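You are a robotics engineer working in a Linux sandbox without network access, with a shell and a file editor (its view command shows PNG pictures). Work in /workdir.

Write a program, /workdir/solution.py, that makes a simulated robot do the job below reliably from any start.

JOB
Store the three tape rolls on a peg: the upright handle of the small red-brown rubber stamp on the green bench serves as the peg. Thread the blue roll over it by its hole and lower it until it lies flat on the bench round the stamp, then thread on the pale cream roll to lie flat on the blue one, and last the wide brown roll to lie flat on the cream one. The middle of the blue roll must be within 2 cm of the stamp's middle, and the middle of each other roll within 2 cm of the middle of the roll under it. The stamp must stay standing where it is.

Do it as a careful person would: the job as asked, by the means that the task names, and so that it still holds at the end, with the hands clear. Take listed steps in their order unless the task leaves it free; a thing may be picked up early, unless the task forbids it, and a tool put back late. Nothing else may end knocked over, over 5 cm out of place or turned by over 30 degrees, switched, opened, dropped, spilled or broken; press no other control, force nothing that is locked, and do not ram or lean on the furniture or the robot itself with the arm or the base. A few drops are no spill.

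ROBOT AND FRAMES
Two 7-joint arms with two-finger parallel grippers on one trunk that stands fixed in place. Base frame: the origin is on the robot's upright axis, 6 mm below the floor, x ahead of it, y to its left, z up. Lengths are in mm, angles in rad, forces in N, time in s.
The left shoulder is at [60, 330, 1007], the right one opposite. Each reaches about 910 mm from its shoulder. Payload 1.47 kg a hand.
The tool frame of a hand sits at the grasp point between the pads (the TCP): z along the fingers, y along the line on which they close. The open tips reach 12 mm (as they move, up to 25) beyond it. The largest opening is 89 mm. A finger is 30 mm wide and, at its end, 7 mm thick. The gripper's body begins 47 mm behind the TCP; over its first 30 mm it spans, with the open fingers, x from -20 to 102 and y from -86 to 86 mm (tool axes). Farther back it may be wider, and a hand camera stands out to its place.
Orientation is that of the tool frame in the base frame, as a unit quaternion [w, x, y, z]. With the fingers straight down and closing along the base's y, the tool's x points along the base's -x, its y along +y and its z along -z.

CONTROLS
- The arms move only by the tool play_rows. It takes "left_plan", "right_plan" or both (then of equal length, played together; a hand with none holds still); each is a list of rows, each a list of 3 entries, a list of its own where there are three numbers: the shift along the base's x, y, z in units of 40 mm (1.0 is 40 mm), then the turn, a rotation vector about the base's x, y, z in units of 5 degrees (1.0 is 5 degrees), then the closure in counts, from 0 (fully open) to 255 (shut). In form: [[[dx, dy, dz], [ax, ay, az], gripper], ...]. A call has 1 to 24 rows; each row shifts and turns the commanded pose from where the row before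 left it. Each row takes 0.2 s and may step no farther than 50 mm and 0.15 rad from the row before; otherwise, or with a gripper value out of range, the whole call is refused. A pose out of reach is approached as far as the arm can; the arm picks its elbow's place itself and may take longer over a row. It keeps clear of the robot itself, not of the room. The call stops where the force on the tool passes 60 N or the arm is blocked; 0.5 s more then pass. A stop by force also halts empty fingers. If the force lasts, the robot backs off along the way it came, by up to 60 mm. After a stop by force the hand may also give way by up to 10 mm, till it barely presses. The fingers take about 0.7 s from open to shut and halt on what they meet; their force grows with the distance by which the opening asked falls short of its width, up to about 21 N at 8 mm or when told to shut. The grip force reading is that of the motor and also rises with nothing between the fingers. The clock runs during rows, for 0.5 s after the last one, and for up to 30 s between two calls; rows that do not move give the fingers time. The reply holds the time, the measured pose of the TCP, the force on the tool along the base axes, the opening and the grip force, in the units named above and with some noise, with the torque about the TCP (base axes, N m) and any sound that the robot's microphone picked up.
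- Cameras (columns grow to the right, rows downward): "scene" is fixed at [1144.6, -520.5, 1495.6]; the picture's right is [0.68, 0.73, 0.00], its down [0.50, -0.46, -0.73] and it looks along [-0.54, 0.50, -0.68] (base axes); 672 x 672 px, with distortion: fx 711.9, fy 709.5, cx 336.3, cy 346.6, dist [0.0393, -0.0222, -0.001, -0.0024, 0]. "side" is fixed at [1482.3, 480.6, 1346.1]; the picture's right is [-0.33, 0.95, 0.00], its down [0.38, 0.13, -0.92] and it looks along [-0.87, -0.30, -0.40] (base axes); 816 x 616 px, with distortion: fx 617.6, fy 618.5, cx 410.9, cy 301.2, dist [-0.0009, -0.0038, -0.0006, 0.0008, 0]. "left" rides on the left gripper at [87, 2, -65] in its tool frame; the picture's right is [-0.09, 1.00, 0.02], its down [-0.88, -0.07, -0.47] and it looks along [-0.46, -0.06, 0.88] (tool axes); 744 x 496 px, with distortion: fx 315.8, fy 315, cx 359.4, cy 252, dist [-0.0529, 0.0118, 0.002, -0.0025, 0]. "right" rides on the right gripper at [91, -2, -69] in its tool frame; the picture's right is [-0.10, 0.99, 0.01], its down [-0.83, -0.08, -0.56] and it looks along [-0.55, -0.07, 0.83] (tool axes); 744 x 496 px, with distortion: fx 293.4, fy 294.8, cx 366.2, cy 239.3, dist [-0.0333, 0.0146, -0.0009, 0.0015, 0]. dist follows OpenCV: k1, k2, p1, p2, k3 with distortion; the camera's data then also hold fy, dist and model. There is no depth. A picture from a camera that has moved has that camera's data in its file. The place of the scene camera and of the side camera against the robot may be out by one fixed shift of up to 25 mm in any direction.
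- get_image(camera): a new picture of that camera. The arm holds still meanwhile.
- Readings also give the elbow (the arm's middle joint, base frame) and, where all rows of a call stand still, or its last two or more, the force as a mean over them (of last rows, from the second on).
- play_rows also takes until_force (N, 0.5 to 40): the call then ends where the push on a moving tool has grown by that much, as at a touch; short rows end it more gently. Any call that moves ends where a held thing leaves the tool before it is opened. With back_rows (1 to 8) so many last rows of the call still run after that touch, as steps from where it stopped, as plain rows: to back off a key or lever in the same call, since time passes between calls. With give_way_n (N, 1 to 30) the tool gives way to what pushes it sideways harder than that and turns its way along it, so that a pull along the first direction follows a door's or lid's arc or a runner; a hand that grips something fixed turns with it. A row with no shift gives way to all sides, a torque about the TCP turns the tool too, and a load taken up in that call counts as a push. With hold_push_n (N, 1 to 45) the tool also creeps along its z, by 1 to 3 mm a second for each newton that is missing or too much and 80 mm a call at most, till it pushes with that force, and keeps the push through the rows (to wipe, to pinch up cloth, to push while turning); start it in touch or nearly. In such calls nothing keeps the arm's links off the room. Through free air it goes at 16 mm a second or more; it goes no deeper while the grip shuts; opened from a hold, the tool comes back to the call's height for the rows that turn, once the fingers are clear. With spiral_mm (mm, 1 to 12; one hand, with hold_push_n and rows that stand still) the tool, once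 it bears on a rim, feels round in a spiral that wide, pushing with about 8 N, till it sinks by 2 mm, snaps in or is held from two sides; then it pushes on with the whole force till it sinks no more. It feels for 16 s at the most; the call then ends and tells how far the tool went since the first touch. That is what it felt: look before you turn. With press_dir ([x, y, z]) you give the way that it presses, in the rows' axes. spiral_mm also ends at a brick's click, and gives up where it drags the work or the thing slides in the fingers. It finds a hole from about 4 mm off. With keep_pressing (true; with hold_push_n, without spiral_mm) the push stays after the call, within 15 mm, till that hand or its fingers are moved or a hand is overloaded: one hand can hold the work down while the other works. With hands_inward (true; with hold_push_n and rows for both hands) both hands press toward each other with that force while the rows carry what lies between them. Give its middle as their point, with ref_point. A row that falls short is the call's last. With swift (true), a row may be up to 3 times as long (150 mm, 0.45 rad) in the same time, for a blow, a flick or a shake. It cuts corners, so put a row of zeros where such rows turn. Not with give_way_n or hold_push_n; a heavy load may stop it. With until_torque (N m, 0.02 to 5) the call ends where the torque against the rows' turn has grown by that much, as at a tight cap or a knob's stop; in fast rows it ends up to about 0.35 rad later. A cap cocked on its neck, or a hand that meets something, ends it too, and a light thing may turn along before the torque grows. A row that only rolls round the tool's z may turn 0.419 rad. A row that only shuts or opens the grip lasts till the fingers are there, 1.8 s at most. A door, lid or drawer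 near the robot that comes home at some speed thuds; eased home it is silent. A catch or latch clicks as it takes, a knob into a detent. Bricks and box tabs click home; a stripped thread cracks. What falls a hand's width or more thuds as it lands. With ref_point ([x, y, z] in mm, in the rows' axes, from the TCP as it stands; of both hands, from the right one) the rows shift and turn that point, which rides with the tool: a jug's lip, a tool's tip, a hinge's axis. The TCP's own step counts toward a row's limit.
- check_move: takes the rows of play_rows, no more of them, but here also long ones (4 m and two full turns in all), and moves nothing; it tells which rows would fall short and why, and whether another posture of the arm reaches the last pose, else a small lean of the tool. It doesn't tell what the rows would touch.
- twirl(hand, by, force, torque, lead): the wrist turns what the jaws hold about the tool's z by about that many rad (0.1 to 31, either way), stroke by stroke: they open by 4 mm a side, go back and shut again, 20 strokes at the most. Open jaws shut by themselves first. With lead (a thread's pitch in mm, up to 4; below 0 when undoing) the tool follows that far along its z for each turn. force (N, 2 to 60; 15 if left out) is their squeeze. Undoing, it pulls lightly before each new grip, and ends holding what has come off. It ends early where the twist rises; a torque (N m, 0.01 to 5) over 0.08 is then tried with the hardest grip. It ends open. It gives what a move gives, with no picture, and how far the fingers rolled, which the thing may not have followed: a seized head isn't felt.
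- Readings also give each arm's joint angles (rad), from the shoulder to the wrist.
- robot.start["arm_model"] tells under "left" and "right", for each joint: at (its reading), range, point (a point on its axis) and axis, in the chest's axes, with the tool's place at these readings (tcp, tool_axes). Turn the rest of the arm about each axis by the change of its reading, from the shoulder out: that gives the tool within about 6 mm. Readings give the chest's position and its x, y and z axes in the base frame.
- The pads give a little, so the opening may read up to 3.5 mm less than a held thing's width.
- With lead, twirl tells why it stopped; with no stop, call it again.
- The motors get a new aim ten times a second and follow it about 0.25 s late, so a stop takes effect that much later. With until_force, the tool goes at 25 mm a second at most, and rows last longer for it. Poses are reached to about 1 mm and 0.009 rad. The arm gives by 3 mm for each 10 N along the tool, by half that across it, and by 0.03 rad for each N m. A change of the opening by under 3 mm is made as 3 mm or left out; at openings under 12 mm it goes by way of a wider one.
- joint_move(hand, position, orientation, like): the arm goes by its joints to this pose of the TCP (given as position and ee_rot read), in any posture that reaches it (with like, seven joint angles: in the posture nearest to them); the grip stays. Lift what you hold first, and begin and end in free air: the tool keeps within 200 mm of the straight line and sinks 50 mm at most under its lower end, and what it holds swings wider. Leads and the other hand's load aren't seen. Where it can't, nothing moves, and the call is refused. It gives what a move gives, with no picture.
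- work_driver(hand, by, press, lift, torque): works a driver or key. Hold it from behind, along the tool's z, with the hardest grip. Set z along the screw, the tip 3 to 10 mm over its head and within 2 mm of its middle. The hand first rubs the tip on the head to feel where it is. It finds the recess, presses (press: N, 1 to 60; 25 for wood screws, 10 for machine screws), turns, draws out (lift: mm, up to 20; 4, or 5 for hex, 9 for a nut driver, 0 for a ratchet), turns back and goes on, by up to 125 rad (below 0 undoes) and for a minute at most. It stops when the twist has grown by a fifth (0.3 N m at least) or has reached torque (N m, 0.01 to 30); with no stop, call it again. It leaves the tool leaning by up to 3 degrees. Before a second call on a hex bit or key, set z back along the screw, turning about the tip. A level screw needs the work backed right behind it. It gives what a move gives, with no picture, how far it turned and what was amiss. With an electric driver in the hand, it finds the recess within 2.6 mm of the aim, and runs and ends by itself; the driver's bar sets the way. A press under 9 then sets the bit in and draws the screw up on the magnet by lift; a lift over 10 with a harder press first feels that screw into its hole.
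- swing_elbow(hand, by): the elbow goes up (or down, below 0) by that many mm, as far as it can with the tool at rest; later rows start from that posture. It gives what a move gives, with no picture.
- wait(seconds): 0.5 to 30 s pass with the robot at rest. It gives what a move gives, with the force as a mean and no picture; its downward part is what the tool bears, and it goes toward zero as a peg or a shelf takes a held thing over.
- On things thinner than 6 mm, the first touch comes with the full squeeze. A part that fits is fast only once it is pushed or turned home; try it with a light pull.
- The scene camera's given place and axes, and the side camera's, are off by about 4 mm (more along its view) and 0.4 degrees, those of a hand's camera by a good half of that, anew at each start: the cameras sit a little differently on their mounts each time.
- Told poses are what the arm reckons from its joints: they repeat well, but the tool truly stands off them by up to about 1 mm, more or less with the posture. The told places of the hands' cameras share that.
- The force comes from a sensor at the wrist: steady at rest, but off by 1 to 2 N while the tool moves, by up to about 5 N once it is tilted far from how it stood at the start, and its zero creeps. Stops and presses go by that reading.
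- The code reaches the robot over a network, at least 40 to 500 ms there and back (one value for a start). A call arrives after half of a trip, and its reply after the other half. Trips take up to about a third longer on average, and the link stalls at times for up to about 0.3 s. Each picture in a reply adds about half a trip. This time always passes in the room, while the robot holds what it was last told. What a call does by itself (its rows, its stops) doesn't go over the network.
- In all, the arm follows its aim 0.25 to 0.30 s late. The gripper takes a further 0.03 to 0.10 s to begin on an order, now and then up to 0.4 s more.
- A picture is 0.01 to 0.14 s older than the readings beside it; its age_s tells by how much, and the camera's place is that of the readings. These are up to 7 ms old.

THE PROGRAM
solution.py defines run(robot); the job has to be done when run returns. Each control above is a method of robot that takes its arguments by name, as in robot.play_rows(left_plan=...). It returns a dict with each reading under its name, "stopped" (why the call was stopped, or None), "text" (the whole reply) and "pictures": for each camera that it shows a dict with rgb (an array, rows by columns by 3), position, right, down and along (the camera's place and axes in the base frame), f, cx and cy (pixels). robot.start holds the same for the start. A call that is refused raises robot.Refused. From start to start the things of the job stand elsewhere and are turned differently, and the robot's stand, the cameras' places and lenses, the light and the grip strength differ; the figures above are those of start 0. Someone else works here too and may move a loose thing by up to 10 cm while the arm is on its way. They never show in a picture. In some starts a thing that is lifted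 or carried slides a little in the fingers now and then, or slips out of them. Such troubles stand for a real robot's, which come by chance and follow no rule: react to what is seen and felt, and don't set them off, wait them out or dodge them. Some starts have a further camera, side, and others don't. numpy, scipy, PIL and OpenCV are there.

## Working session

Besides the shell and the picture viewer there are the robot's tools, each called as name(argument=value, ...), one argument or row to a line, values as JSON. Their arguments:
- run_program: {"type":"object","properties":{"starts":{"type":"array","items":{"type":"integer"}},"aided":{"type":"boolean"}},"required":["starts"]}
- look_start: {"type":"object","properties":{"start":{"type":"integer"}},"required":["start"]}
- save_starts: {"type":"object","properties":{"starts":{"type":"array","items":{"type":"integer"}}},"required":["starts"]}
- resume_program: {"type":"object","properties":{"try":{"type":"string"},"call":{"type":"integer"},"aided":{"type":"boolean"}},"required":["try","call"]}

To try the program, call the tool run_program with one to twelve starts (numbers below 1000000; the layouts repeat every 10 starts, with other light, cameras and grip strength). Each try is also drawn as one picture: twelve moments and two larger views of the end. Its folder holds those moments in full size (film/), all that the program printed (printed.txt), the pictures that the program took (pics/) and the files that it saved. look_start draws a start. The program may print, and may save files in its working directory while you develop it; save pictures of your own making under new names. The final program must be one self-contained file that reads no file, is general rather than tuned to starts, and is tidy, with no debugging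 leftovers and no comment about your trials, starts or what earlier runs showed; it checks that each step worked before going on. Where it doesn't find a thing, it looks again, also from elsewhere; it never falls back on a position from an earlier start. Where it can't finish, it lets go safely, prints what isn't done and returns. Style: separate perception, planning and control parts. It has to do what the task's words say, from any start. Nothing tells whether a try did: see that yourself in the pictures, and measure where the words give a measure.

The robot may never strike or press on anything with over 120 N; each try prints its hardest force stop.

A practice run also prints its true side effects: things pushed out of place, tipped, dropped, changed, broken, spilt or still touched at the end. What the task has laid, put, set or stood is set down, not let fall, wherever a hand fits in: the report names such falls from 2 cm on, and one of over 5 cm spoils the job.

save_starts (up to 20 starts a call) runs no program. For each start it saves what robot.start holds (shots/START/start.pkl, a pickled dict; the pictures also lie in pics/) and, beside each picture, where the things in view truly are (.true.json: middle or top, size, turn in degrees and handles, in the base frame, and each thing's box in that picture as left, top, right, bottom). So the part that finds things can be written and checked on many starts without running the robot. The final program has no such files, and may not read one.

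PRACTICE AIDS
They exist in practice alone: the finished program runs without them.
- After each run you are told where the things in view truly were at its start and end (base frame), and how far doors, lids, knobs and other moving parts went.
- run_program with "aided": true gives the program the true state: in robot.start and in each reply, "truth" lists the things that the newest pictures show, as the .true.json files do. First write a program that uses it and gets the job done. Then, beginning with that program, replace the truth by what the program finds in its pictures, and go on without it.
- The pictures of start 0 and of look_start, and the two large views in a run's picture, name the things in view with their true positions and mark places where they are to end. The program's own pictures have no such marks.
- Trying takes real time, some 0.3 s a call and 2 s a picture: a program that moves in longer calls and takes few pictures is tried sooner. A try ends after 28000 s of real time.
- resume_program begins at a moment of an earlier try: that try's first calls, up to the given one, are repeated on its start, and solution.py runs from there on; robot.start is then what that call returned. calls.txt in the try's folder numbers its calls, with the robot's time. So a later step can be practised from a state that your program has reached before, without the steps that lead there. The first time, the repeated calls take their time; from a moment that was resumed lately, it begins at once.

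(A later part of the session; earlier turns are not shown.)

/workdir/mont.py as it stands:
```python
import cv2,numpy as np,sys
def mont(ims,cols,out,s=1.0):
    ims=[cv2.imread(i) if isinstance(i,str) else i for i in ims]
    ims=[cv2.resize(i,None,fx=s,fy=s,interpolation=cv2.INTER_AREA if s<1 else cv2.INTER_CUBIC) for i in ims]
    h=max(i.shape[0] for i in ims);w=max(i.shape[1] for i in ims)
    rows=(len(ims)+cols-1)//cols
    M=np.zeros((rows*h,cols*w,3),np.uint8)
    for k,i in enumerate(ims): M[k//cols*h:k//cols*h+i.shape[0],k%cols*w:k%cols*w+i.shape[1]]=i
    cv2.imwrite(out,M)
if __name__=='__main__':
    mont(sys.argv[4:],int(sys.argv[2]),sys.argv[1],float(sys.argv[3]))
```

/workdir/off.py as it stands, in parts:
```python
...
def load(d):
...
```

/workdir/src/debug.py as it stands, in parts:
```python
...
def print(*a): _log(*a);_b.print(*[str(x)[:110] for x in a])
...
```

```bash
cd /workdir && cat src/4_job.py src/debug.py build.sh off.py
```

```text
# ======================================================================================
# The job
# ======================================================================================

MOST_ROUNDS = 24
TUCKED = 8.0  # the opening of an empty hand, at which its fingers hide least


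class Impasse(Exception):
    """The job cannot be finished."""


class Job:
    """Surveys the bench, moves one roll, and surveys again, until the stack stands."""

    def __init__(self, robot):
        self.robot = robot
        self.cameras = Cameras(robot)
        self.arms = {hand: Arm(robot, hand) for hand in HANDS}
        self.reaches = {hand: Reach(robot.start, hand) for hand in HANDS}
        self.rolls, self.stamp, self.bench = {}, None, None
        self.stacked = []  # the rolls set down on the peg, lowest first
        self.plan = None  # the plan under way
        self.held = None  # the roll in the fingers, in the tool frame
        self.spoilt = []  # the plans with which a grip has failed

    @property
    def arm(self):
        return self.arms[self.plan.hand]

    @property
    def loose(self):
        return ORDER[len(self.stacked):]

    def others(self, name):
        return [self.stamp] + [roll for roll in self.rolls.values() if roll.name != name]

    def do(self):
        for hand, arm in self.arms.items():
            arm.open_to(TUCKED)
            arm.move(self.reaches[hand].unfolding(arm.pose)[0])
        for hand, arm in self.arms.items():
            arm.move(*self.reaches[hand].unfolding(arm.pose)[1:])
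        for _ in range(MOST_ROUNDS):
            try:
                self.survey()
                if not self.loose:
                    return
                self.move_next_roll()
            except (Setback, self.robot.Refused) as setback:
                print(f"Setback: {setback}")
                self.let_go()
        raise Impasse("too many setbacks")

    # ---- Looking round ---------------------------------------------------------------

    def survey(self):
        """Find all the things afresh, and check the roll that was threaded last."""
        view_sets = [self.cameras.views_from(self.arms[hand], self.reaches[hand].lookouts())
                     for hand in sorted(HANDS, key=lambda hand: self.arms[hand].pose.position[2])]
        for name in self.loose:
            self.rolls[name] = self.search(name, view_sets)
        self.check_stack(view_sets)
        if not self.stacked:
            self.stamp = self.search("stamp", view_sets)
        level = self.stamp.foot[2]
        for name in self.loose:
            roll = self.rolls[name]
            if roll.tilt < FLAT and roll.foot[2] < level + 16:
                self.rolls[name] = roll.lying_on(np.append(roll.foot[:2], level))
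        views = [view for views in view_sets for view in views]
        self.bench = BenchMap(views, level, self.others(None))

    def sight(self, name, view_sets):
        """The named roll or the stamp as these views show it, or None."""
        if name == "stamp":
            level = np.median([roll.foot[2] for roll in self.rolls.values()])
            return find_stamp(view_sets, level) or self.ringed_stamp(view_sets)
        level = self.stamp.foot[2] + 40 if self.stamp else self.reaches["left"].shoulder[2] - 210
        roll = find_roll(view_sets, name, WORK_MIDDLE + level * UP, WORK_HALF)
        if not roll and name in self.rolls:
            last_place = np.append(self.rolls[name].top[:2], level)
            roll = find_roll(view_sets, name, last_place, axes=tilted_axes())
        return roll

    def ringed_stamp(self, view_sets):
        """The stamp as last seen, if a fallen roll hides all of it but its knob."""
        if self.stamp and self.rolls_at_peg(40) and any(
                knob_in_place(view, self.stamp) for views in view_sets for view in views):
            return self.stamp
        return None

    def rolls_at_peg(self, radius):
        """The loose rolls that come within that radius of the peg."""
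        return [name for name in self.loose if radius + self.rolls[name].outer
                > level_distance(self.rolls[name].top, self.stamp.foot)]

    def search(self, name, view_sets):
        """Sight a thing; if need be look again from elsewhere, adding to the views."""
        thing = self.sight(name, view_sets)
        if thing:
            return thing
        hints = [self.sight(name, [[self.cameras.view(camera)]]) for camera in self.cameras.fixed]
        hints.append(self.stamp if name == "stamp" else self.rolls.get(name))
        places = [hint.top for hint in hints if hint]
        places += [WORK_MIDDLE + (0, share * WORK_HALF[1], 0) for share in (0.1, -0.2, 0.7, -0.7)]
        for place in places:
            hand = "left" if place[1] > 0 else "right"
            arm, reach = self.arms[hand], self.reaches[hand]
            view_sets.append(self.cameras.views_from(arm, reach.lookouts_on(place)))
            arm.move(reach.rest)
            thing = self.sight(name, view_sets[-1:])
            if thing:
                return thing
        raise Impasse("the stamp is not seen standing" if name == "stamp" else
                      f"the {name} roll is not seen lying on the bench")

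    def check_stack(self, view_sets):
        """Count the top roll as loose again unless it lies flat and centred on the peg."""
        while self.stacked:
            laid = self.rolls[self.stacked[-1]]
            if self.rolls_at_peg(laid.outer - 10):
                return
            self.stacked.pop()
            seen = self.rolls[laid.name] = self.search(laid.name, view_sets)
            stamp = replace(self.stamp, foot=self.stamp.foot + seen.top - laid.top)
            shift = level_distance(seen.top, laid.top)
            moved_along = shift > 30 and any(knob_in_place(view, stamp)
                                             for views in view_sets for view in views)
            if seen.tilt < 2 * FLAT and (shift < 15 or moved_along):
                self.rolls[laid.name] = laid
                self.stacked.append(laid.name)
                self.shift_stack(seen.top - laid.top)
                return

    def shift_stack(self, shift):
        self.stamp = replace(self.stamp, foot=self.stamp.foot + shift)
        for name in self.stacked:
            self.rolls[name] = replace(self.rolls[name], top=self.rolls[name].top + shift)

    # ---- Choosing a move -------------------------------------------------------------

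    @property
    def seat(self):
        """Where the middle of the next roll's underside has to go."""
        return self.rolls[self.stacked[-1]].top if self.stacked else self.stamp.foot

    def move_next_roll(self):
        roll = self.rolls[self.loose[0]]
        in_the_way = self.rolls_at_peg(42 if self.stacked else 12)
        in_the_way += [name for name in self.rolls_at_peg(roll.outer + 8) if name != roll.name]
        if in_the_way:
            self.move_aside(best_of((self.rolls[name].top[2], self.rolls[name])
                                    for name in in_the_way))
            return
        headings = any_heading() if self.stacked else headings_along(self.stamp)
        waiting = [self.rolls[name] for name in self.loose[1:]]
        if not self.choose_plan(roll, self.seat, headings, waiting):
            self.move_aside(roll)
            return
        self.inspect_peg()
        self.pick(roll)
        self.thread()
        self.release()
        self.stacked.append(roll.name)

    def move_aside(self, roll):
        """Lay the roll on a free spot that both hands reach well."""
        def cost(spots):
            stretch = np.max([level_distance(spots, reach.shoulder)
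                              for reach in self.reaches.values()], axis=0)
            return (stretch + 5 * np.maximum(150 - level_distance(spots, self.stamp.foot), 0)
                    + 5 * np.maximum(60 - level_distance(spots, roll.top), 0))

        others = self.others(roll.name)
        for spot in free_spots(roll, others, self.bench, cost):
            if self.choose_plan(roll, spot, any_heading(), others):
                self.pick(roll)
                self.set_down(spot, self.plan.place_heading)
                return
        raise Impasse(f"no hand can move the {roll.name} roll")

    def choose_plan(self, roll, foot, headings, around_goal):
        """Adopt the best plan that its arm can follow; tells whether there is one."""
        goal = roll.lying_on(foot)
        plans = ranked_plans(roll, goal, headings, self.reaches, self.others(roll.name),
                             around_goal, self.bench)
        plans.sort(key=lambda plan: sum(map(plan.grips_like, self.spoilt)))
        for plan in plans[:24]:
            pick = grip_pose(roll, plan.pick_heading, plan.side)
            place = grip_pose(goal, plan.place_heading, plan.side)
            over_pick, over_place = (pose.shifted((self.stamp.top[2] + HEADROOM - at[2]) * UP)
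                                     for pose, at in ((pick, roll.foot), (place, foot)))
            if self.arms[plan.hand].can_follow([over_pick, pick, over_pick, over_place, place]):
                self.plan = plan
                return True
        return False

    # ---- Moving a roll ---------------------------------------------------------------

    def inspect_peg(self):
        """Measure the seat from close by, with the camera turned as it will be to thread."""
        poses = peg_viewing_poses(self.stamp.foot, self.plan.place_heading, self.plan.side)
        self.arm.move(*route(self.arm.pose, poses[0], self.bench))
        views = [self.cameras.hand_view(self.arm), *self.cameras.views_from(self.arm, poses[1:])]
        expected = self.seat
        if self.stacked:
            under = find_roll([views], self.stacked[-1], expected)
            if not under or level_distance(under.top, expected) > 25:
                raise Setback("the stack is not where it was")
            self.shift_stack(under.top - expected)
            return
        stamp = find_stamp([views], expected[2])
        if not stamp or level_distance(stamp.foot, expected) > 25:
            raise Setback("the stamp is not where it was")
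        turn = (stamp.yaw - self.stamp.yaw + np.pi / 2) % np.pi - np.pi / 2
        if abs(turn) > np.radians(12):
            raise Setback("the stamp has been turned")
        self.stamp = stamp
        self.plan = replace(self.plan, place_heading=self.plan.place_heading + turn)

    def inspect_roll(self, expected):
        """Measure the roll on the way down; ends with the open fingers over its wall."""
        arm, plan = self.arm, self.plan
        outlook = roll_viewing_pose(expected, plan.pick_heading, plan.side)
        arm.move(*route(arm.pose, outlook, self.bench))
        far = self.cameras.hand_view(arm)
        roll = find_roll([[far]], expected.name, expected.top, axes=[expected.axis])
        if not roll or level_distance(roll.top, expected.top) > 18:
            raise Setback(f"the {expected.name} roll is not where it was")
        growth = expected.outer / roll.outer
        roll = replace(expected, top=far.position + growth * (roll.top - far.position))
        hover = hover_pose(roll, plan.pick_heading, plan.side)
        arm.open_to(grip_width(roll) + plan.play)
        arm.move(hover.shifted((outlook.position[2] - hover.position[2]) * UP), hover)
        seen, share = measure_roll([far, self.cameras.hand_view(arm)], roll)
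        if share < 0.45:
            raise Setback(f"the {roll.name} roll is not where it was")
        return seen

    def feel_sight_error(self, seen):
        """Touch the roll's upper face, to learn how far the camera misjudges heights."""
        arm, plan, doubt = self.arm, self.plan, 16.0
        hover = hover_pose(seen, plan.pick_heading, plan.side)
        arm.open_to(2.0)
        if not (arm.feel((doubt - HOVER) * UP, GUARDED_STEP)
                or arm.feel(-2 * doubt * UP, TOUCH_STEP)):
            raise Setback(f"the {seen.name} roll was not felt where it was seen")
        error = hover.position[2] - HOVER - arm.pose.position[2]
        arm.move(hover)
        arm.open_to(grip_width(seen) + plan.play)
        again, share = fit_roll([self.cameras.hand_view(arm)], seen)
        if abs(error) > doubt or share < 0.45 or level_distance(again.top, seen.top) > 4:
            raise Setback(f"the {seen.name} roll is not where it was")
        arm.sight_error = error * UP @ hover.axes

    def pick(self, expected):
        arm, plan = self.arm, self.plan
        seen = self.inspect_roll(expected)
        if arm.sight_error is None and seen.tilt < FLAT:
            arm.move(hover_pose(seen, plan.pick_heading, plan.side))
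            self.feel_sight_error(seen)
        error = np.zeros(3) if arm.sight_error is None else arm.sight_error
        roll = replace(seen, top=seen.top - arm.pose.axes @ error)
        grip = grip_pose(roll, plan.pick_heading, plan.side)
        self.spoilt.append(plan)
        arm.move(grip.shifted((grip_depth(roll) + 14) * roll.axis))
        arm.feel(grip.position - arm.pose.position, GUARDED_STEP)
        if np.linalg.norm(grip.position - arm.pose.position) > 6:
            raise Setback(f"the fingers met something on the way to the {roll.name} roll")
        arm.open_to(0)
        if abs(arm.opening - grip_width(roll)) > 7:
            arm.open_to(max(arm.opening, grip_width(roll)) + NARROW_PLAY)
            raise Setback(f"the fingers missed the wall of the {roll.name} roll")
        self.spoilt.clear()
        self.held = replace(roll, top=seen.top).moved(grip.inverse())

    def check_hold(self):
        """Measure how the roll sits in the fingers now; gives the view."""
        arm = self.arm
        view = self.cameras.hand_view(arm)
        seen = arm.holds_something and find_held_roll(view, self.held.moved(arm.pose))
        if not seen:
            raise Setback(f"the {self.held.name} roll is not seen in the fingers")
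        self.held = seen.moved(arm.pose.inverse())
        if seen.tilt > np.radians(20):
            raise Setback(f"the {seen.name} roll hangs askew")
        return view

    def carry(self, foot, heading):
        """Lift the held roll straight up to the height of foot, and bring it there."""
        arm = self.arm
        rise = foot[2] - self.held.moved(arm.pose).foot[2]
        lifted = arm.pose.shifted(max(rise, 0) * UP)
        poses = route(lifted, holding_pose(self.held, heading, foot), self.bench,
                      self.held.convex_parts())
        arm.move(lifted, *poses, step=CARRY_STEP)

    def lower(self, drop, step):
        """Lower the held roll until it touches; tells whether it did."""
        touched = self.arm.feel(-drop * UP, step)
        if not self.arm.holds_something:
            raise Setback(f"the {self.held.name} roll slipped out of the fingers")
        return touched

    def thread(self):
        """Bring the held roll over the knob and lower it until its seat bears it."""
        arm, heading, seat = self.arm, self.plan.place_heading, self.seat
        over = self.stamp.top[2] + HEADROOM - seat[2]
        near = 14.0 + (0 if self.stacked else BLOCK_LEVELS[1])
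        self.carry(seat + over * UP, heading)
        if not knob_in_place(self.check_hold(), self.stamp):
            raise Setback("the knob is not under the roll")
        arm.move(holding_pose(self.held, heading, seat + over * UP))
        self.lower(over - near, GUARDED_STEP)
        for _ in range(3):
            self.check_hold()
            if self.held.moved(arm.pose).foot[2] > seat[2] + near + 10:
                break
            arm.move(holding_pose(self.held, heading, seat + near * UP))
            touched = self.lower(near + 10, TOUCH_STEP)
            if touched and self.held.moved(arm.pose).foot[2] < seat[2] + 7:
                return
            arm.move(holding_pose(self.held, heading, seat + near * UP), step=GUARDED_STEP)
        raise Setback(f"the {self.held.name} roll did not come to lie on its seat")

    def set_down(self, spot, heading):
        """Carry the held roll over everything to a spot on the bench, and lay it there."""
        self.carry(np.append(spot[:2], self.stamp.top[2] + 2 * HEADROOM), heading)
        self.arm.move(holding_pose(self.held, heading, spot + 60 * UP), step=CARRY_STEP)
        if not (self.lower(42, GUARDED_STEP) or self.lower(40, TOUCH_STEP)):
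            raise Setback(f"nothing bears the {self.held.name} roll")
        self.release()

    def release(self):
        """Open only a little, and draw the fingers up and away from the hole's middle."""
        arm = self.arm
        self.rolls[self.held.name] = self.held.moved(arm.pose)
        self.held = None
        arm.open_to(arm.opening + 5.5)
        away = self.plan.side * arm.pose.axes[:, 1]
        arm.move(arm.pose.shifted(25 * UP + 2 * away), step=8.0)
        arm.move(arm.pose.shifted(85 * UP + 15 * away))
        arm.open_to(TUCKED)

    # ---- After a setback -------------------------------------------------------------

    def let_go(self):
        """Lay down what is still held, and raise the hand clear of the things."""
        if not self.plan:
            return
        arm = self.arm
        for attempt in range(3):
            arm.pause()
            if not (self.held and arm.holds_something):
                break
            try:
                self.lay_down_anywhere(attempt)
            except (Setback, self.robot.Refused) as setback:
                print(f"Setback: {setback}")
        if self.held and arm.holds_something:
            arm.feel(-150 * UP, GUARDED_STEP)
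            self.release()
        if self.held:
            self.rolls[self.held.name] = self.held.moved(arm.pose)
            self.held = None
        rise = self.stamp.foot[2] + 150 - arm.pose.position[2]
        arm.move(arm.pose.shifted(max(rise, 0) * UP), step=15.0)
        arm.open_to(TUCKED)

    def lay_down_anywhere(self, attempt):
        """Lay the held roll on a free spot, well away from a stamp that may have been moved."""
        roll, plan = self.held.moved(self.arm.pose), self.plan
        others = self.others(roll.name)

        def cost(spots):
            return (level_distance(spots, self.rolls[roll.name].top)
                    + 20 * np.maximum(215 - level_distance(spots, self.stamp.foot), 0))

        for spot in free_spots(roll, others, self.bench, cost)[attempt:]:
            options = place_options(roll.lying_on(spot), any_heading(), plan.side,
                                    self.reaches[plan.hand], others, self.bench)
            for _, heading in sorted(options)[:1]:
                self.set_down(spot, heading)
                return
        self.set_down(self.rolls[roll.name].foot, plan.pick_heading)


def run(robot):
    job = Job(robot)
    try:
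        job.do()
        print("Done: the blue, cream and brown rolls lie stacked round the stamp.")
    except (Impasse, Setback, robot.Refused) as trouble:
        print(f"Not done: {trouble}. Not on the peg: {', '.join(job.loose) or 'none'}.")
        try:
            job.let_go()
        except (Setback, robot.Refused) as setback:
            print(f"The hand could not be drawn clear: {setback}")


# ---------------- development logging (not part of the final program)
import builtins as _b, pickle as _pk, time as _t
np.set_printoptions(precision=1,suppress=True,linewidth=200)
def _log(*a):
    with open('out.txt','a') as f: _b.print(*a,file=f)
def print(*a): _log(*a);_b.print(*[str(x)[:110] for x in a])
def _s(t):
    if isinstance(t,Roll): return f"{t.name}{t.top} r{t.inner:.1f}/{t.outer:.1f} tilt{np.degrees(t.tilt):.1f}"
    if isinstance(t,Stamp): return f"stamp{t.foot} yaw{np.degrees(t.yaw):.1f} s{t.scale:.2f}"
    if isinstance(t,Plan): return f"{t.hand} {t.side} {np.degrees(t.pick_heading):.0f} {np.degrees(t.place_heading):.0f} {t.play}"
    return str(t)
_views=[];_stage=['']
def _wrap(cls,name,show):
    f=getattr(cls,name)
    def g(self,*a,**k):
        if cls is Job: _stage[0]=name
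        r=f(self,*a,**k);o=show(self,r,a)
        if o is not None: _log(name,*map(_s,o))
        return r
    setattr(cls,name,g)
def _hv(c,v,a):
    arm=a[0];_views.append(dict(tag=_stage[0],hand=arm.hand,pos=arm.pose.position,axes=arm.pose.axes,opening=arm.opening,cam=v.position,truth={}));_pk.dump(_views,open('log.pkl','wb'))
_wrap(Cameras,'hand_view',_hv)
_wrap(Job,'survey',lambda j,r,a:[round(_t.process_time()),j.stacked,j.stamp,*j.rolls.values()])
_wrap(Job,'choose_plan',lambda j,r,a:[r,j.plan,a[1]])
_wrap(Job,'inspect_peg',lambda j,r,a:[j.stamp,j.seat])
_wrap(Job,'inspect_roll',lambda j,r,a:[r])
_wrap(Job,'pick',lambda j,r,a:[j.arm.reading['time'],j.arm.pose.position,j.arm.opening,j.arm.pose.axes@(j.arm.sight_error if j.arm.sight_error is not None else np.zeros(3))])
_wrap(Job,'check_hold',lambda j,r,a:[j.held.moved(j.arm.pose),j.arm.opening])
_wrap(Job,'lower',lambda j,r,a:[j.arm.reading['time'],r,j.held.moved(j.arm.pose).foot-j.seat])
_wrap(Arm,'can_follow',lambda j,r,a:None if r else [r])
cd /workdir; cat src/[0-4]*.py "$@" > solution.py; python3 -m py_compile solution.py
import glob,json,pickle,time,sys
exec(''.join(open(f).read() for f in sorted(glob.glob('/workdir/src/[0-3]*.py'))))
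np.set_printoptions(precision=2,suppress=True,linewidth=200)
def pic(f):
    p=json.load(open(f[:-4]+'.json'));p['rgb']=cv2.imread(f)[...,::-1].copy();return p
def thing(n,t):
    if n=='stamp': return Stamp(np.array([*t['centre'][:2],t['foot_top_z'][0]]),np.radians(t['yaw']))
    return Roll(n,np.array(t['centre'])+ROLL_HEIGHT[n]/2*UP,HOLE_RADIUS,ROLL_RADIUS[n])
def load(d):
    log=pickle.load(open(d+'/log.pkl','rb'))
    fs=[f for f in sorted(glob.glob(d+'/pics/*.png')) if '/000_' not in f and ('left' in f or 'right' in f)]
    G={h:white_balance(pic(d+f'/pics/000_{h}.png')) for h in HANDS}
    for e,f in zip(log,fs):
        p=pic(f);assert np.allclose(p['position'],e['cam'],atol=.2)
        e['pose']=Pose(e['pos'],e['axes']);e['f']=f
        e['view']=View(p,G[e['hand']]).without([e['pose'].place(q) for q in finger_parts(e['opening'],3.)])
        e['T']={n:thing(n,t) for n,t in e['truth'].items()}
    return log
def stats(S):
    for k,x in S.items():
        x=np.array(x);print(k,len(x),'\n  min',x.min(0),'\n  med',np.median(x,0),'\n  max',x.max(0))
DIRS=sorted(glob.glob('/workdir/runs/00[56]_*'))
```

```bash
cd /workdir && ls runs runs/008_start1 && cat runs/008_start1/out.txt | cut -c1-260 | head -90; tail -30 runs/008_start1/calls.txt | cut -c1-200
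```

```text
runs:
002_start0
003_start0
005_start0
005_start2
005_start4
006_start1
006_start10
006_start11
006_start14
006_start3
006_start5
006_start6
006_start7
006_start8
006_start9
007_start1
007_start3
008_start0
008_start1
008_start6

runs/008_start1:
calls.txt
film
film.png
log.pkl
out.txt
pics
printed.txt
solution.py
survey 4 [] stamp[707.1  38.3 763.3] yaw90.1 s1.03 blue[584.7 138.  788.5] r37.0/56.6 tilt0.0 cream[ 718.3 -179.7  787.6] r37.3/50.7 tilt0.0 brown[631.2 385.9 811.8] r37.4/52.2 tilt0.0
choose_plan True right -1 90 90 28.0 [707.1  38.3 763.3]
inspect_peg stamp[707.1  35.5 765.2] yaw90.5 s1.02 [707.1  35.5 765.2]
inspect_roll blue[585.3 137.8 791.8] r37.4/55.9 tilt0.0
pick 62.2 [539.8 132.  802.9] 20.9 [-0.  -0.  -1.5]
Setback: stopped in row 13 (right hand): the held thing left the tool; the commanded pose is now the measured one
survey 9 [] stamp[710.6  39.8 764.6] yaw101.6 s1.01 blue[710.5  34.8 789.9] r36.9/56.7 tilt0.0 cream[ 718.6 -179.7  789. ] r37.3/50.8 tilt0.0 brown[630.8 385.8 813. ] r37.3/52.2 tilt0.0
choose_plan True left 1 -60 -80 7.0 [605.  -65.  764.6]
inspect_roll blue[709.1  35.1 796.3] r37.4/55.9 tilt0.0
pick 105.8 [667.   16.4 802.4] 20.9 [0.  0.  3.4]
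Setback: stopped in row 7 (left hand): the held thing left the tool; the commanded pose is now the measured one
survey 12 [] stamp[711.9  41.5 763.4] yaw101.6 s1.01 blue[710.3  35.5 788.8] r37.0/56.9 tilt0.0 cream[ 719.4 -179.3  787.8] r37.5/50.9 tilt0.0 brown[631.  385.9 811.8] r37.4/52.2 tilt0.0
choose_plan True left 1 -60 -80 7.0 [605.  -65.  763.4]
inspect_roll blue[708.8  36.3 794.5] r37.8/56.5 tilt0.0
pick 137.2 [666.6  20.1 800.5] 21.5 [ 0.  -0.   3.4]
Setback: stopped in row 9 (left hand): the held thing left the tool; the commanded pose is now the measured one
survey 16 [] stamp[709.4  38.9 765.9] yaw97.0 s0.99 blue[684.6   3.3 827.4] r35.6/56.7 tilt39.4 cream[ 718.9 -179.7  790.3] r37.4/50.9 tilt0.0 brown[630.5 385.7 814.3] r37.3/52.1 tilt0.0
choose_plan True right -1 80 70 28.0 [605.  -80.  765.9]
Setback: the blue roll is not where it was
survey 20 [] stamp[708.9  38.9 766.2] yaw96.8 s0.99 blue[685.3   5.  826.3] r35.1/57.0 tilt38.2 cream[ 718.7 -179.5  790.6] r37.4/50.9 tilt0.0 brown[630.7 385.7 814.5] r37.2/52.1 tilt0.0
choose_plan True right -1 80 70 28.0 [605.  -80.  766.2]
Setback: the blue roll is not where it was
survey 23 [] stamp[709.6  39.4 765.2] yaw96.6 s0.99 blue[686.1   5.9 824.6] r34.9/57.1 tilt43.2 cream[ 718.7 -179.6  789.6] r37.4/50.8 tilt0.0 brown[631.  385.8 813.8] r37.4/52.3 tilt0.0
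choose_plan True right -1 80 70 28.0 [605.  -80.  765.2]
Setback: the blue roll is not where it was
survey 27 [] stamp[709.9  40.1 764.5] yaw97.1 s1.00 blue[685.1   4.7 825.8] r35.9/56.9 tilt41.3 cream[ 718.8 -179.5  788.9] r37.4/50.8 tilt0.0 brown[630.8 385.9 812.9] r37.3/52.2 tilt0.0
choose_plan True right -1 80 70 28.0 [605.  -65.  764.5]
Setback: the blue roll is not where it was
survey 31 [] stamp[709.6  39.7 765.2] yaw96.9 s0.99 blue[686.4   6.5 824.8] r34.8/57.2 tilt39.9 cream[ 718.9 -179.5  789.7] r37.4/50.9 tilt0.0 brown[630.7 385.6 813.6] r37.3/52.1 tilt0.0
choose_plan True right -1 80 70 28.0 [605.  -80.  765.2]
Setback: the blue roll is not where it was
survey 35 [] stamp[709.4  39.3 765.6] yaw97.3 s0.99 blue[685.1   4.6 826.1] r35.3/56.9 tilt41.9 cream[ 718.3 -179.6  789.9] r37.3/50.7 tilt0.0 brown[630.6 385.4 813.9] r37.2/52.0 tilt0.0
choose_plan True right -1 80 70 28.0 [605.  -80.  765.6]
Setback: the blue roll is not where it was
survey 39 [] stamp[709.2  39.  766.2] yaw96.8 s0.99 blue[686.8   7.  823.5] r34.9/57.4 tilt43.6 cream[ 718.7 -179.6  790.6] r37.4/50.8 tilt0.0 brown[631.  385.7 814.6] r37.3/52.1 tilt0.0
choose_plan True right -1 80 70 28.0 [605.  -80.  766.2]
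Setback: the blue roll is not where it was
survey 43 [] stamp[709.5  39.2 765.4] yaw96.8 s0.99 blue[687.4   7.8 822. ] r35.1/57.5 tilt44.4 cream[ 718.6 -179.8  789.8] r37.3/50.8 tilt0.0 brown[630.7 385.7 813.8] r37.3/52.1 tilt0.0
choose_plan True right -1 80 70 28.0 [605.  -80.  765.4]
Setback: the blue roll is not where it was
survey 47 [] stamp[709.2  38.1 766.3] yaw96.9 s0.98 blue[684.1   3.  825.9] r36.0/56.6 tilt50.8 cream[ 718.6 -180.2  790.7] r37.3/50.8 tilt0.0 brown[630.6 385.7 814.6] r37.2/52.1 tilt0.0
choose_plan True right -1 80 70 28.0 [605.  -80.  766.3]
Setback: the right hand fell short of its pose
survey 51 [] stamp[708.8  37.3 767.4] yaw97.1 s0.98 blue[687.    6.4 823.4] r34.8/57.3 tilt45.8 cream[ 718.4 -180.3  791.8] r37.3/50.7 tilt0.0 brown[630.7 385.5 815.8] r37.3/52.1 tilt0.0
choose_plan True right -1 80 70 28.0 [605.  -80.  767.4]
Setback: the right hand fell short of its pose
survey 55 [] stamp[708.4  37.4 767.8] yaw96.7 s0.98 blue[685.1   4.  827. ] r34.9/56.8 tilt39.0 cream[ 718.4 -180.2  792.1] r37.3/50.8 tilt0.0 brown[630.6 385.6 816.1] r37.2/52.1 tilt0.0
choose_plan True right -1 80 70 28.0 [605.  -80.  767.8]
Setback: the right hand fell short of its pose
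survey 59 [] stamp[708.1  36.4 769. ] yaw96.1 s0.98 blue[686.5   6.  824.6] r34.4/57.1 tilt44.2 cream[ 717.9 -180.4  793.3] r37.2/50.6 tilt0.0 brown[631.  385.6 817.4] r37.3/52.1 tilt0.0
choose_plan True right -1 80 70 28.0 [605. -80. 769.]
Setback: the right hand fell short of its pose
survey 63 [] stamp[709.3  38.4 765.4] yaw96.3 s0.99 blue[686.4   6.  823.6] r34.8/57.2 tilt44.3 cream[ 718.  -180.4  789.8] r37.2/50.7 tilt0.0 brown[630.8 385.6 813.8] r37.3/52.1 tilt0.0
choose_plan True right -1 80 70 28.0 [605.  -80.  765.4]
Setback: the right hand fell short of its pose
survey 67 [] stamp[708.   36.7 768.7] yaw96.6 s0.97 blue[684.2   2.5 827.8] r35.5/56.6 tilt41.1 cream[ 718.2 -180.6  793.2] r37.2/50.9 tilt0.0 brown[630.8 386.  817.2] r37.3/52.2 tilt0.0
choose_plan True right -1 80 70 28.0 [605.  -80.  768.7]
Setback: the right hand fell short of its pose
survey 71 [] stamp[708.7  37.7 766.8] yaw96.5 s0.98 blue[684.    3.3 824.9] r36.7/56.9 tilt53.7 cream[ 719.  -179.9  791.3] r37.3/50.9 tilt0.0 brown[630.6 385.6 815.2] r37.3/52.1 tilt0.0
choose_plan True right -1 80 70 28.0 [605.  -80.  766.8]
Setback: the right hand fell short of its pose
survey 74 [] stamp[708.2  37.3 767.3] yaw96.9 s0.98 blue[683.5   2.  827.8] r35.8/56.5 tilt41.8 cream[ 717.8 -180.3  791.7] r37.2/50.7 tilt0.0 brown[630.7 385.6 815.6] r37.2/52.0 tilt0.0
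choose_plan True right -1 80 70 28.0 [605.  -80.  767.3]
Setback: the right hand fell short of its pose
survey 78 [] stamp[708.1  36.5 768.3] yaw97.1 s0.98 blue[684.3   2.5 827.7] r35.4/56.5 tilt41.4 cream[ 717.9 -180.4  792.6] r37.2/50.6 tilt0.0 brown[631.1 385.9 816.7] r37.3/52.2 tilt0.0
choose_plan True right -1 80 70 28.0 [605.  -80.  768.3]
Setback: the right hand fell short of its pose
survey 86 [] stamp[708.8  37.8 766.9] yaw96.5 s0.98 blue[683.9   3.1 825. ] r36.7/56.8 tilt54.5 cream[ 718.4 -180.2  791.3] r37.3/50.8 tilt0.0 brown[630.8 385.8 815.3] r37.3/52.1 tilt0.0
choose_plan True right -1 80 70 28.0 [605.  -80.  766.9]
Setback: the right hand fell short of its pose
survey 89 [] stamp[709.2  38.5 766.2] yaw96.6 s0.99 blue[685.9   5.3 825.3] r34.9/57.0 tilt41.6 cream[ 718.5 -179.9  790.6] r37.3/50.8 tilt0.0 brown[630.2 385.5 814.4] r37.2/51.9 tilt0.0
choose_plan True right -1 80 70 28.0 [605.  -80.  766.2]
Setback: the right hand fell short of its pose
survey 93 [] stamp[709.1  38.3 766.1] yaw97.7 s0.99 blue[686.4   6.  824. ] r34.8/57.2 tilt44.3 cream[ 718.1 -180.2  790.4] r37.3/50.7 tilt0.0 brown[631.  385.6 814.5] r37.3/52.2 tilt0.0
choose_plan True right -1 80 70 28.0 [605.  -80.  766.1]
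Setback: the right hand fell short of its pose
survey 97 [] stamp[708.8  37.3 767. ] yaw96.8 s0.99 blue[687.    6.6 823. ] r34.8/57.4 tilt44.8 cream[ 718.2 -180.4  791.4] r37.2/50.7 tilt0.0 brown[630.7 385.7 815.4] r37.3/52.1 tilt0.0
choose_plan True right -1 80 70 28.0 [605. -80. 767.]
Setback: the right hand fell short of its pose
Not done: too many setbacks. Not on the peg: blue, cream, brown.
347 536.8 s play_rows
348 538.9 s play_rows
349 539.1 s get_image
350 541.3 s play_rows
351 541.5 s get_image
352 543.6 s play_rows
353 543.8 s get_image
354 546.0 s play_rows
355 546.1 s get_image
356 550.0 s check_move
357 552.8 s play_rows
358 554.7 s play_rows
359 555.8 s play_rows
360 556.9 s play_rows
361 559.0 s play_rows
362 559.1 s get_image
363 561.3 s play_rows
364 561.5 s get_image
365 563.7 s play_rows
366 563.9 s get_image
367 566.0 s play_rows
368 566.2 s get_image
369 570.0 s check_move
370 572.2 s play_rows
371 573.3 s play_rows
372 574.4 s play_rows
373 575.5 s play_rows
374 576.6 s play_rows
375 577.7 s play_rows
376 578.8 s play_rows
```

View /workdir/runs/008_start1/film.png

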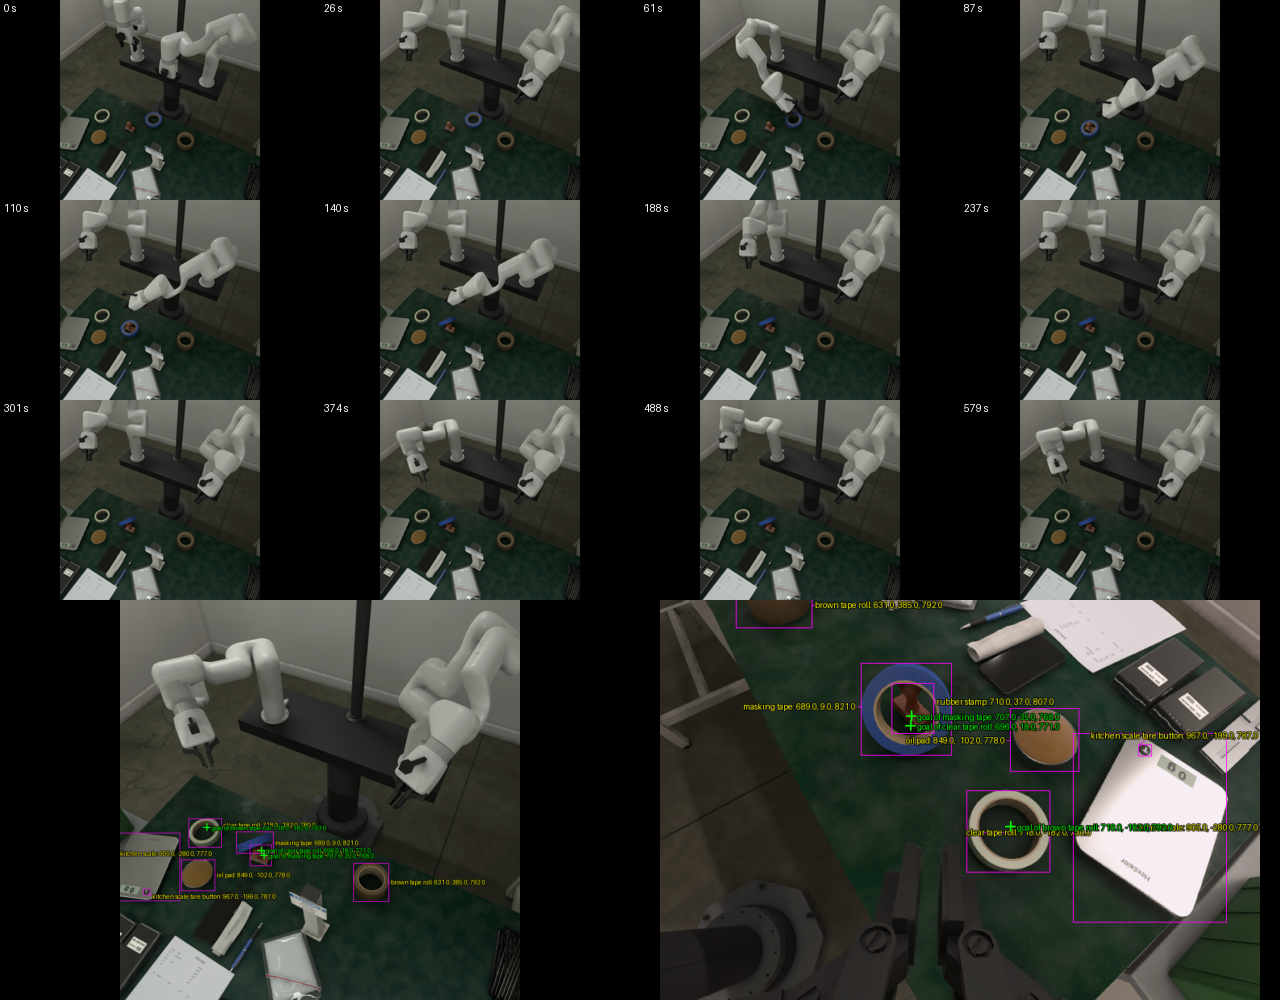

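```bash
cd /workdir && tail -5 runs/008_start1/printed.txt | cut -c1-400; echo; for r in 007_start1 007_start3 006_start1 006_start3; do echo == $r; ls runs/$r; (cat runs/$r/out.txt 2>/dev/null || cat runs/$r/printed.txt) | cut -c1-200 | head -30; done; cat src/grip_test.py
```

```text
Setback: the right hand fell short of its pose
Setback: the right hand fell short of its pose
Setback: the right hand fell short of its pose
Setback: the right hand fell short of its pose
Not done: too many setbacks. Not on the peg: blue, cream, brown.

== 007_start1
calls.txt
film
film.png
pics
printed.txt
solution.py
depth 18 21.2 19.8
 up [585.0, 139.0, 873.0] 0 21.2
 up [585.0, 139.0, 872.0] 0 21.2
 up [586.0, 140.0, 870.0] 2 20.0
depth 18 20.9 20.2
  stopped in row 8 (right hand): the held thing left the tool; the commanded pose is now the measured one [-0.9  0.1 92. ]
depth 14 20.0 19.8
 up [575.0, 145.0, 872.0] 0 20.0
 up [576.0, 146.0, 867.0] 1 18.3
 up [575.0, 146.0, 867.0] 1 18.3
depth 21 22.0 20.1
  stopped in row 5 (right hand): the held thing left the tool; the commanded pose is now the measured one [ 0.   0.2 60.5]
== 007_start3
calls.txt
film
film.png
pics
printed.txt
solution.py
depth 18 19.9 20.9
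 up [613.0, 154.0, 865.0] 0 19.9
 up [613.0, 154.0, 866.0] 0 19.9
 up [614.0, 154.0, 866.0] 0 19.9
depth 18 20.4 21.2
 up [612.0, 155.0, 865.0] 0 20.4
 up [613.0, 155.0, 866.0] 0 20.4
 up [614.0, 158.0, 858.0] 4 16.1
depth 14 18.4 20.7
 up [614.0, 159.0, 866.0] 0 18.4
 up [615.0, 160.0, 860.0] 3 16.1
 up [615.0, 160.0, 861.0] 3 16.1
depth 21 22.3 20.8
 up [613.0, 160.0, 865.0] 0 22.3
 up [614.0, 159.0, 866.0] 0 22.3
 up [613.0, 159.0, 866.0] 0 22.3
== 006_start1
calls.txt
film
film.png
log.pkl
out.txt
pics
printed.txt
solution.py
level 778.3 768.0
Plan(hand='right', side=-1, pick_heading=np.float64(1.5707963267948966), place_heading=np.float64(1.5882496193148399), play=28.0) True
24.9 peg1 blue [669.2 -75.4 905.8] 8.7 [585.0, 138.0, 780.0] 0 [0.632, 0.777, -0.712, 1.466, 1.398, 1.419, -2.054] [268.9, -219.8, 1187.9]
26.9 peg2 blue [698.2 -20.4 890.6] 8.7 [585.0, 138.0, 780.0] 0 [0.6, 0.916, -0.637, 1.253, 1.445, 1.368, -1.958] [290.9, -210.2, 1151.9]
29.4 roll1 blue [564.3  68.  918.6] 50.5 [585.0, 138.0, 780.0] 0 [1.04, 0.539, -0.696, 1.791, 1.44, 1.072, -1.974] [183.0, -186.9, 1238.0]
33.3 roll2 blue [539.2 132.2 837.6] 50.5 [585.0, 138.0, 780.0] 0 [1.07, 0.705, -0.578, 1.747, 1.632, 0.958, -2.065] [192.2, -148.1, 1202.1]
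False
37.3 grip blue [539.3 132.5 802.1] 20.9 [585.0, 139.0, 780.0] 0 [1.038, 0.773, -0.538, 1.728, 1.689, 0.951, -2.126] [204.0, -140.0, 1184.9]
width 20.9 21.662889377249194
SETBACK stopped in row 5 (right hand): the held thing left the tool; the commanded pose is now the measured one time: 39.1
left_position: [510.1, 399.8, 1006.3]
left_ee_rot: [0.162, 0.838, -0.346, 0.39]
left_force: [-0.6, 1.9, -1.3]
left_torque: [-0.29, -0.17, -0.08]
left_width: 8.1
left_grasp_force: 0.0
left_joint angles: [0.829, -0.712, -1.147, 2.471, 0.241, 0.586, -1.309]
left_elbow: [-23.0, 491.2, 1243.1]
right_position: [539.0, 131.7, 862.8]
right_ee_rot: [-0.3, 0.642, 0.64, 0.298]
right_force: [0.5, 0.3, 0.6]
right_torque: [-0.1, 0.04, 0.06]
right_width: 0.0
right_grasp_force: 16.6
right_joint angles: [1.089, 0.656, -0.602, 1.756, 1.587, 0.962, -2.018]
right_elbow: [184.8, -154.9, 1212.9]
right joints allow a turn about the tool's z of: [5.061, -1.047]
chest position: [-0.0, -0.0, 1007.0]
chest axes: [[1.0, 0.0, 0.0], [0.0, 1.0, 0.0], [0.0, 0.0, 1.0]]
stopped in row 5 (right hand): the held thing left the tool; the commanded pose is now the measured one
== 006_start3
calls.txt
film
film.png
log.pkl
out.txt
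pics
printed.txt
solution.py
level 776.7 761.0
Plan(hand='right', side=-1, pick_heading=np.float64(1.5707963267948966), place_heading=np.float64(1.5184364492350666), play=28.0) True
26.6 peg1 blue [ 633.4 -161.7  898.8] 8.4 [613.0, 154.0, 773.0] 0 [0.693, 0.675, -0.885, 1.735, 1.405, 1.463, -2.206] [247.1, -228.0, 1214.9]
28.9 peg2 blue [ 667.6 -108.2  884.4] 8.4 [613.0, 154.0, 773.0] 0 [0.684, 0.798, -0.822, 1.571, 1.492, 1.429, -2.122] [266.1, -212.0, 1185.9]
32.0 roll1 blue [593.2  83.9 911.2] 49.9 [613.0, 154.0, 773.0] 0 [1.052, 0.696, -0.782, 1.639, 1.524, 1.168, -1.934] [199.1, -160.1, 1208.0]
36.4 roll2 blue [568.5 148.5 831. ] 49.9 [613.0, 154.0, 773.0] 0 [1.087, 0.846, -0.667, 1.595, 1.684, 1.035, -2.002] [202.9, -127.1, 1170.0]
False
41.0 grip blue [568.5 148.2 795.2] 20.4 [613.0, 153.0, 774.0] 0 [1.058, 0.909, -0.625, 1.574, 1.73, 1.019, -2.056] [213.0, -121.0, 1154.0]
width 20.4 21.662889377249194
SETBACK stopped in row 8 (right hand): the held thing left the tool; the commanded pose is now the measured one time: 43.6
left_position: [509.9, 400.5, 1007.3]
left_ee_rot: [0.162, 0.838, -0.345, 0.391]
left_force: [-1.1, -3.8, 3.2]
left_torque: [0.61, 0.15, 0.4]
left_width: 7.9
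left_grasp_force: 0.1
left_joint angles: [0.499, -0.415, -0.873, 2.429, 0.74, 0.745, -1.667]
left_elbow: [1.9, 406.9, 1289.1]
right_position: [568.4, 148.6, 887.7]
right_ee_rot: [-0.3, 0.642, 0.639, 0.3]
right_force: [0.5, -0.3, 0.6]
right_torque: [-0.05, 0.06, 0.04]
right_width: 0.0
right_grasp_force: 17.4
right_joint angles: [1.114, 0.745, -0.702, 1.606, 1.587, 1.045, -1.908]
right_elbow: [191.0, -140.0, 1195.0]
right joints allow a turn about the tool's z of: [4.887, -1.047]
chest position: [-0.1, -0.0, 1007.0]
chest axes: [[1.0, 0.0, 0.0], [0.0, 1.0, 0.0], [0.0, 0.0, 1.0]]
stopped in row 8 (right hand): the held thing left the tool; the commanded pose is now the measured one
def run(robot):
    global grip_depth
    np.set_printoptions(precision=1,suppress=True)
    arms={h:Arm(robot,h) for h in HANDS};reaches={h:Reach(robot.start,h) for h in HANDS}
    def tr(r): return [t for t in r['truth'] if t['name']=='masking tape'][0]
    for h,a in arms.items(): a.move(Pose(reaches[h].station(400,0,0).position+30*UP,a.pose.axes))
    for h,a in arms.items():
        a.closure=230;a.move(reaches[h].station(450,0,100,LEAN/2));a.move(reaches[h].station(450,70,45))
    a=arms['right'];hd=np.radians(90)
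    for d in (18,18,14,21):
        grip_depth=lambda r:d
        t=tr(a.reading);roll=Roll('blue',np.array([*t['centre'][:2],t['foot_top_z'][1]]),38,56)
        a.closure=110;hp=hover_pose(roll,hd,-1);a.move(hp.shifted(80*UP));a.move(hp);a.feel(-(HOVER+d)*UP,5);a.open_to(0);p=a.pose
        print('depth',d,a.opening,a.reading['right_grasp_force'])
        try:
            for k in range(3):
                a.move(p.shifted(92*UP),20 if k==0 else 45);t=tr(a.reading);print(' up',t['centre'],t['tilt'],a.opening)
                a.move(p.shifted(8*UP),45)
            a.feel(-10*UP,2);a.open_to(45);a.move(hp)
        except Setback as e:
            print(' ',e,a.pose.position-p.position);a.reading=robot.wait(seconds=2)
```

```bash
cd /workdir && cat > t3.py <<'E'
from off import *
L=load('runs/008_start1')
for i,e in enumerate(L[:48]): print(i,e['tag'],e['hand'],e['f'][-16:],e['pos'])
E
python3 t3.py; python3 - <<'E'
import pickle
s=pickle.load(open('/workdir/shots/1/start.pkl','rb'))
print(s.keys()); print(s['arm_model'])
E
```

```text
0 survey left ics/013_left.png [ 500.1  220.3 1047.7]
1 survey left ics/016_left.png [ 500.1  379.8 1046.6]
2 survey right cs/018_right.png [ 500.4 -220.  1046.7]
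3 survey right cs/020_right.png [ 499.6 -380.9 1047.8]
4 inspect_peg right cs/024_right.png [637.3 -69.2 912.9]
5 inspect_peg right cs/027_right.png [707.4 -69.7 913.4]
6 inspect_roll right cs/029_right.png [564.8  57.6 913.1]
7 inspect_roll right cs/033_right.png [539.6 132.9 844. ]
8 inspect_roll right cs/041_right.png [540.3 132.6 846.6]
9 survey right cs/053_right.png [ 500.2 -220.4 1047.1]
10 survey right cs/055_right.png [ 500.4 -380.1 1047.8]
11 survey left ics/057_left.png [ 500.1  219.2 1047.3]
12 survey left ics/060_left.png [ 500.1  381.6 1047.1]
13 inspect_roll left ics/064_left.png [653.6  93.6 914.3]
14 inspect_roll left ics/067_left.png [668.7  16.2 848.8]
15 inspect_roll left ics/076_left.png [667.   16.3 850.9]
16 survey left ics/087_left.png [ 499.4  220.2 1047. ]
17 survey left ics/090_left.png [ 500.1  380.5 1048.1]
18 survey right cs/092_right.png [ 500.1 -219.6 1046.2]
19 survey right cs/094_right.png [ 499.7 -380.9 1048.1]
20 inspect_roll left ics/098_left.png [653.3  93.8 912.8]
21 inspect_roll left ics/102_left.png [667.7  18.4 848.5]
22 survey left ics/112_left.png [ 499.7  220.5 1047. ]
23 survey left ics/115_left.png [ 499.7  380.1 1047.6]
24 survey right cs/117_right.png [ 500.5 -219.2 1046.9]
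25 survey right cs/119_right.png [ 499.6 -381.  1047.3]
26 inspect_roll right cs/123_right.png [658.  -57.  957.6]
27 survey right cs/129_right.png [ 500.5 -220.5 1046.6]
28 survey right cs/131_right.png [ 499.8 -379.4 1047.4]
29 survey left ics/133_left.png [ 499.6  219.8 1046. ]
30 survey left ics/135_left.png [ 500.4  380.2 1047.7]
31 inspect_roll right cs/139_right.png [658.2 -55.8 955.6]
32 survey right cs/145_right.png [ 500.  -219.8 1046.7]
33 survey right cs/147_right.png [ 499.5 -379.8 1047.7]
34 survey left ics/149_left.png [ 499.8  219.7 1047.3]
35 survey left ics/151_left.png [ 500.   380.2 1047.1]
36 inspect_roll right cs/155_right.png [661.5 -53.9 955.4]
37 survey right cs/160_right.png [ 500.4 -220.1 1047.5]
38 survey right cs/163_right.png [ 500.2 -380.  1047.5]
39 survey left ics/165_left.png [ 499.7  220.4 1046.2]
40 survey left ics/167_left.png [ 500.   379.8 1047.5]
41 inspect_roll right cs/171_right.png [659.8 -55.  955.5]
42 survey right cs/176_right.png [ 500.  -220.  1047.4]
43 survey right cs/178_right.png [ 500.1 -380.1 1047.8]
44 survey left ics/180_left.png [ 499.6  219.8 1046.5]
45 survey left ics/183_left.png [ 500.7  380.5 1048. ]
46 inspect_roll right cs/186_right.png [660.8 -54.6 954.3]
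47 survey right cs/192_right.png [ 500.1 -220.3 1047.3]
dict_keys(['stopped', 'text', 'time', 'left_position', 'left_ee_rot', 'left_force', 'left_torque', 'left_width', 'left_grasp_force', 'left_joint angles', 'left_elbow', 'right_position', 'right_ee_rot', 'right_force', 'right_torque', 'right_width', 'right_grasp_force', 'right_joint angles', 'right_elbow', 'chest position', 'chest axes', 'pictures', 'arm_model'])
{'left': {'at': [1.62403, -0.50091, -0.99554, 2.09998, -0.42551, 1.35228, -2.35323], 'range': [[-3.05433, 3.05433], [-2.02458, 2.05949], [-3.05433, 3.05433], [-0.05236, 3.15905], [-3.05433, 3.05433], [-1.65806, 3.10669], [-3.05433, 3.05433]], 'point': [[60.0, 330.0, 0.0], [60.0, 330.0, 0.0], [67.5, 470.5, 257.0], [110.1, 443.1, 270.7], [379.4, 217.8, 265.2], [379.4, 217.8, 265.2], [433.0, 164.0, 168.2]], 'axis': [[0.0, 0.0, -1.0], [0.9986, -0.0532, 0.0], [-0.0255, -0.4795, -0.8771], [0.5824, 0.706, -0.4029], [-0.6885, 0.692, 0.2173], [0.7089, 0.7053, 0.0], [0.0004, -0.0004, 1.0]], 'slides': [False, False, False, False, False, False, False], 'tcp': [432.9, 164.1, 18.4], 'tool_axes': [[-1.0, -0.0004, 0.0004], [-0.0004, 1.0, 0.0004], [-0.0004, 0.0004, -1.0]]}, 'right': {'at': [1.05732, -0.45152, -0.38624, 2.02476, -0.16685, 1.53886, -2.4295], 'range': [[-3.05433, 3.05433], [-2.02458, 2.05949], [-3.05433, 3.05433], [-0.05236, 3.15905], [-3.05433, 3.05433], [-1.65806, 3.10669], [-3.05433, 3.05433]], 'point': [[60.0, -330.0, 0.0], [60.0, -330.0, 0.0], [-2.8, -441.4, 263.6], [35.9, -413.0, 284.9], [305.3, -197.5, 350.5], [305.3, -197.5, 350.5], [363.0, -147.9, 253.6]], 'axis': [[0.0, 0.0, 1.0], [-0.8711, 0.4912, 0.0], [-0.2144, -0.3801, 0.8998], [-0.6404, 0.7503, 0.1644], [0.7568, 0.6528, -0.0313], [-0.6532, 0.7572, -0.0017], [0.0015, -0.0009, -1.0]], 'slides': [False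, False, False, False, False, False, False], 'tcp': [363.2, -148.1, 103.8], 'tool_axes': [[-1.0, 0.0003, -0.0015], [0.0003, 1.0, -0.0009], [0.0015, -0.0009, -1.0]]}}
```

```bash
cd /workdir && P=runs/008_start1/pics; python3 mont.py v/a.png 2 0.9 $P/112_left.png $P/115_left.png $P/117_right.png $P/123_right.png $P/053_right.png $P/067_left.png
```

```text
(no output)
```

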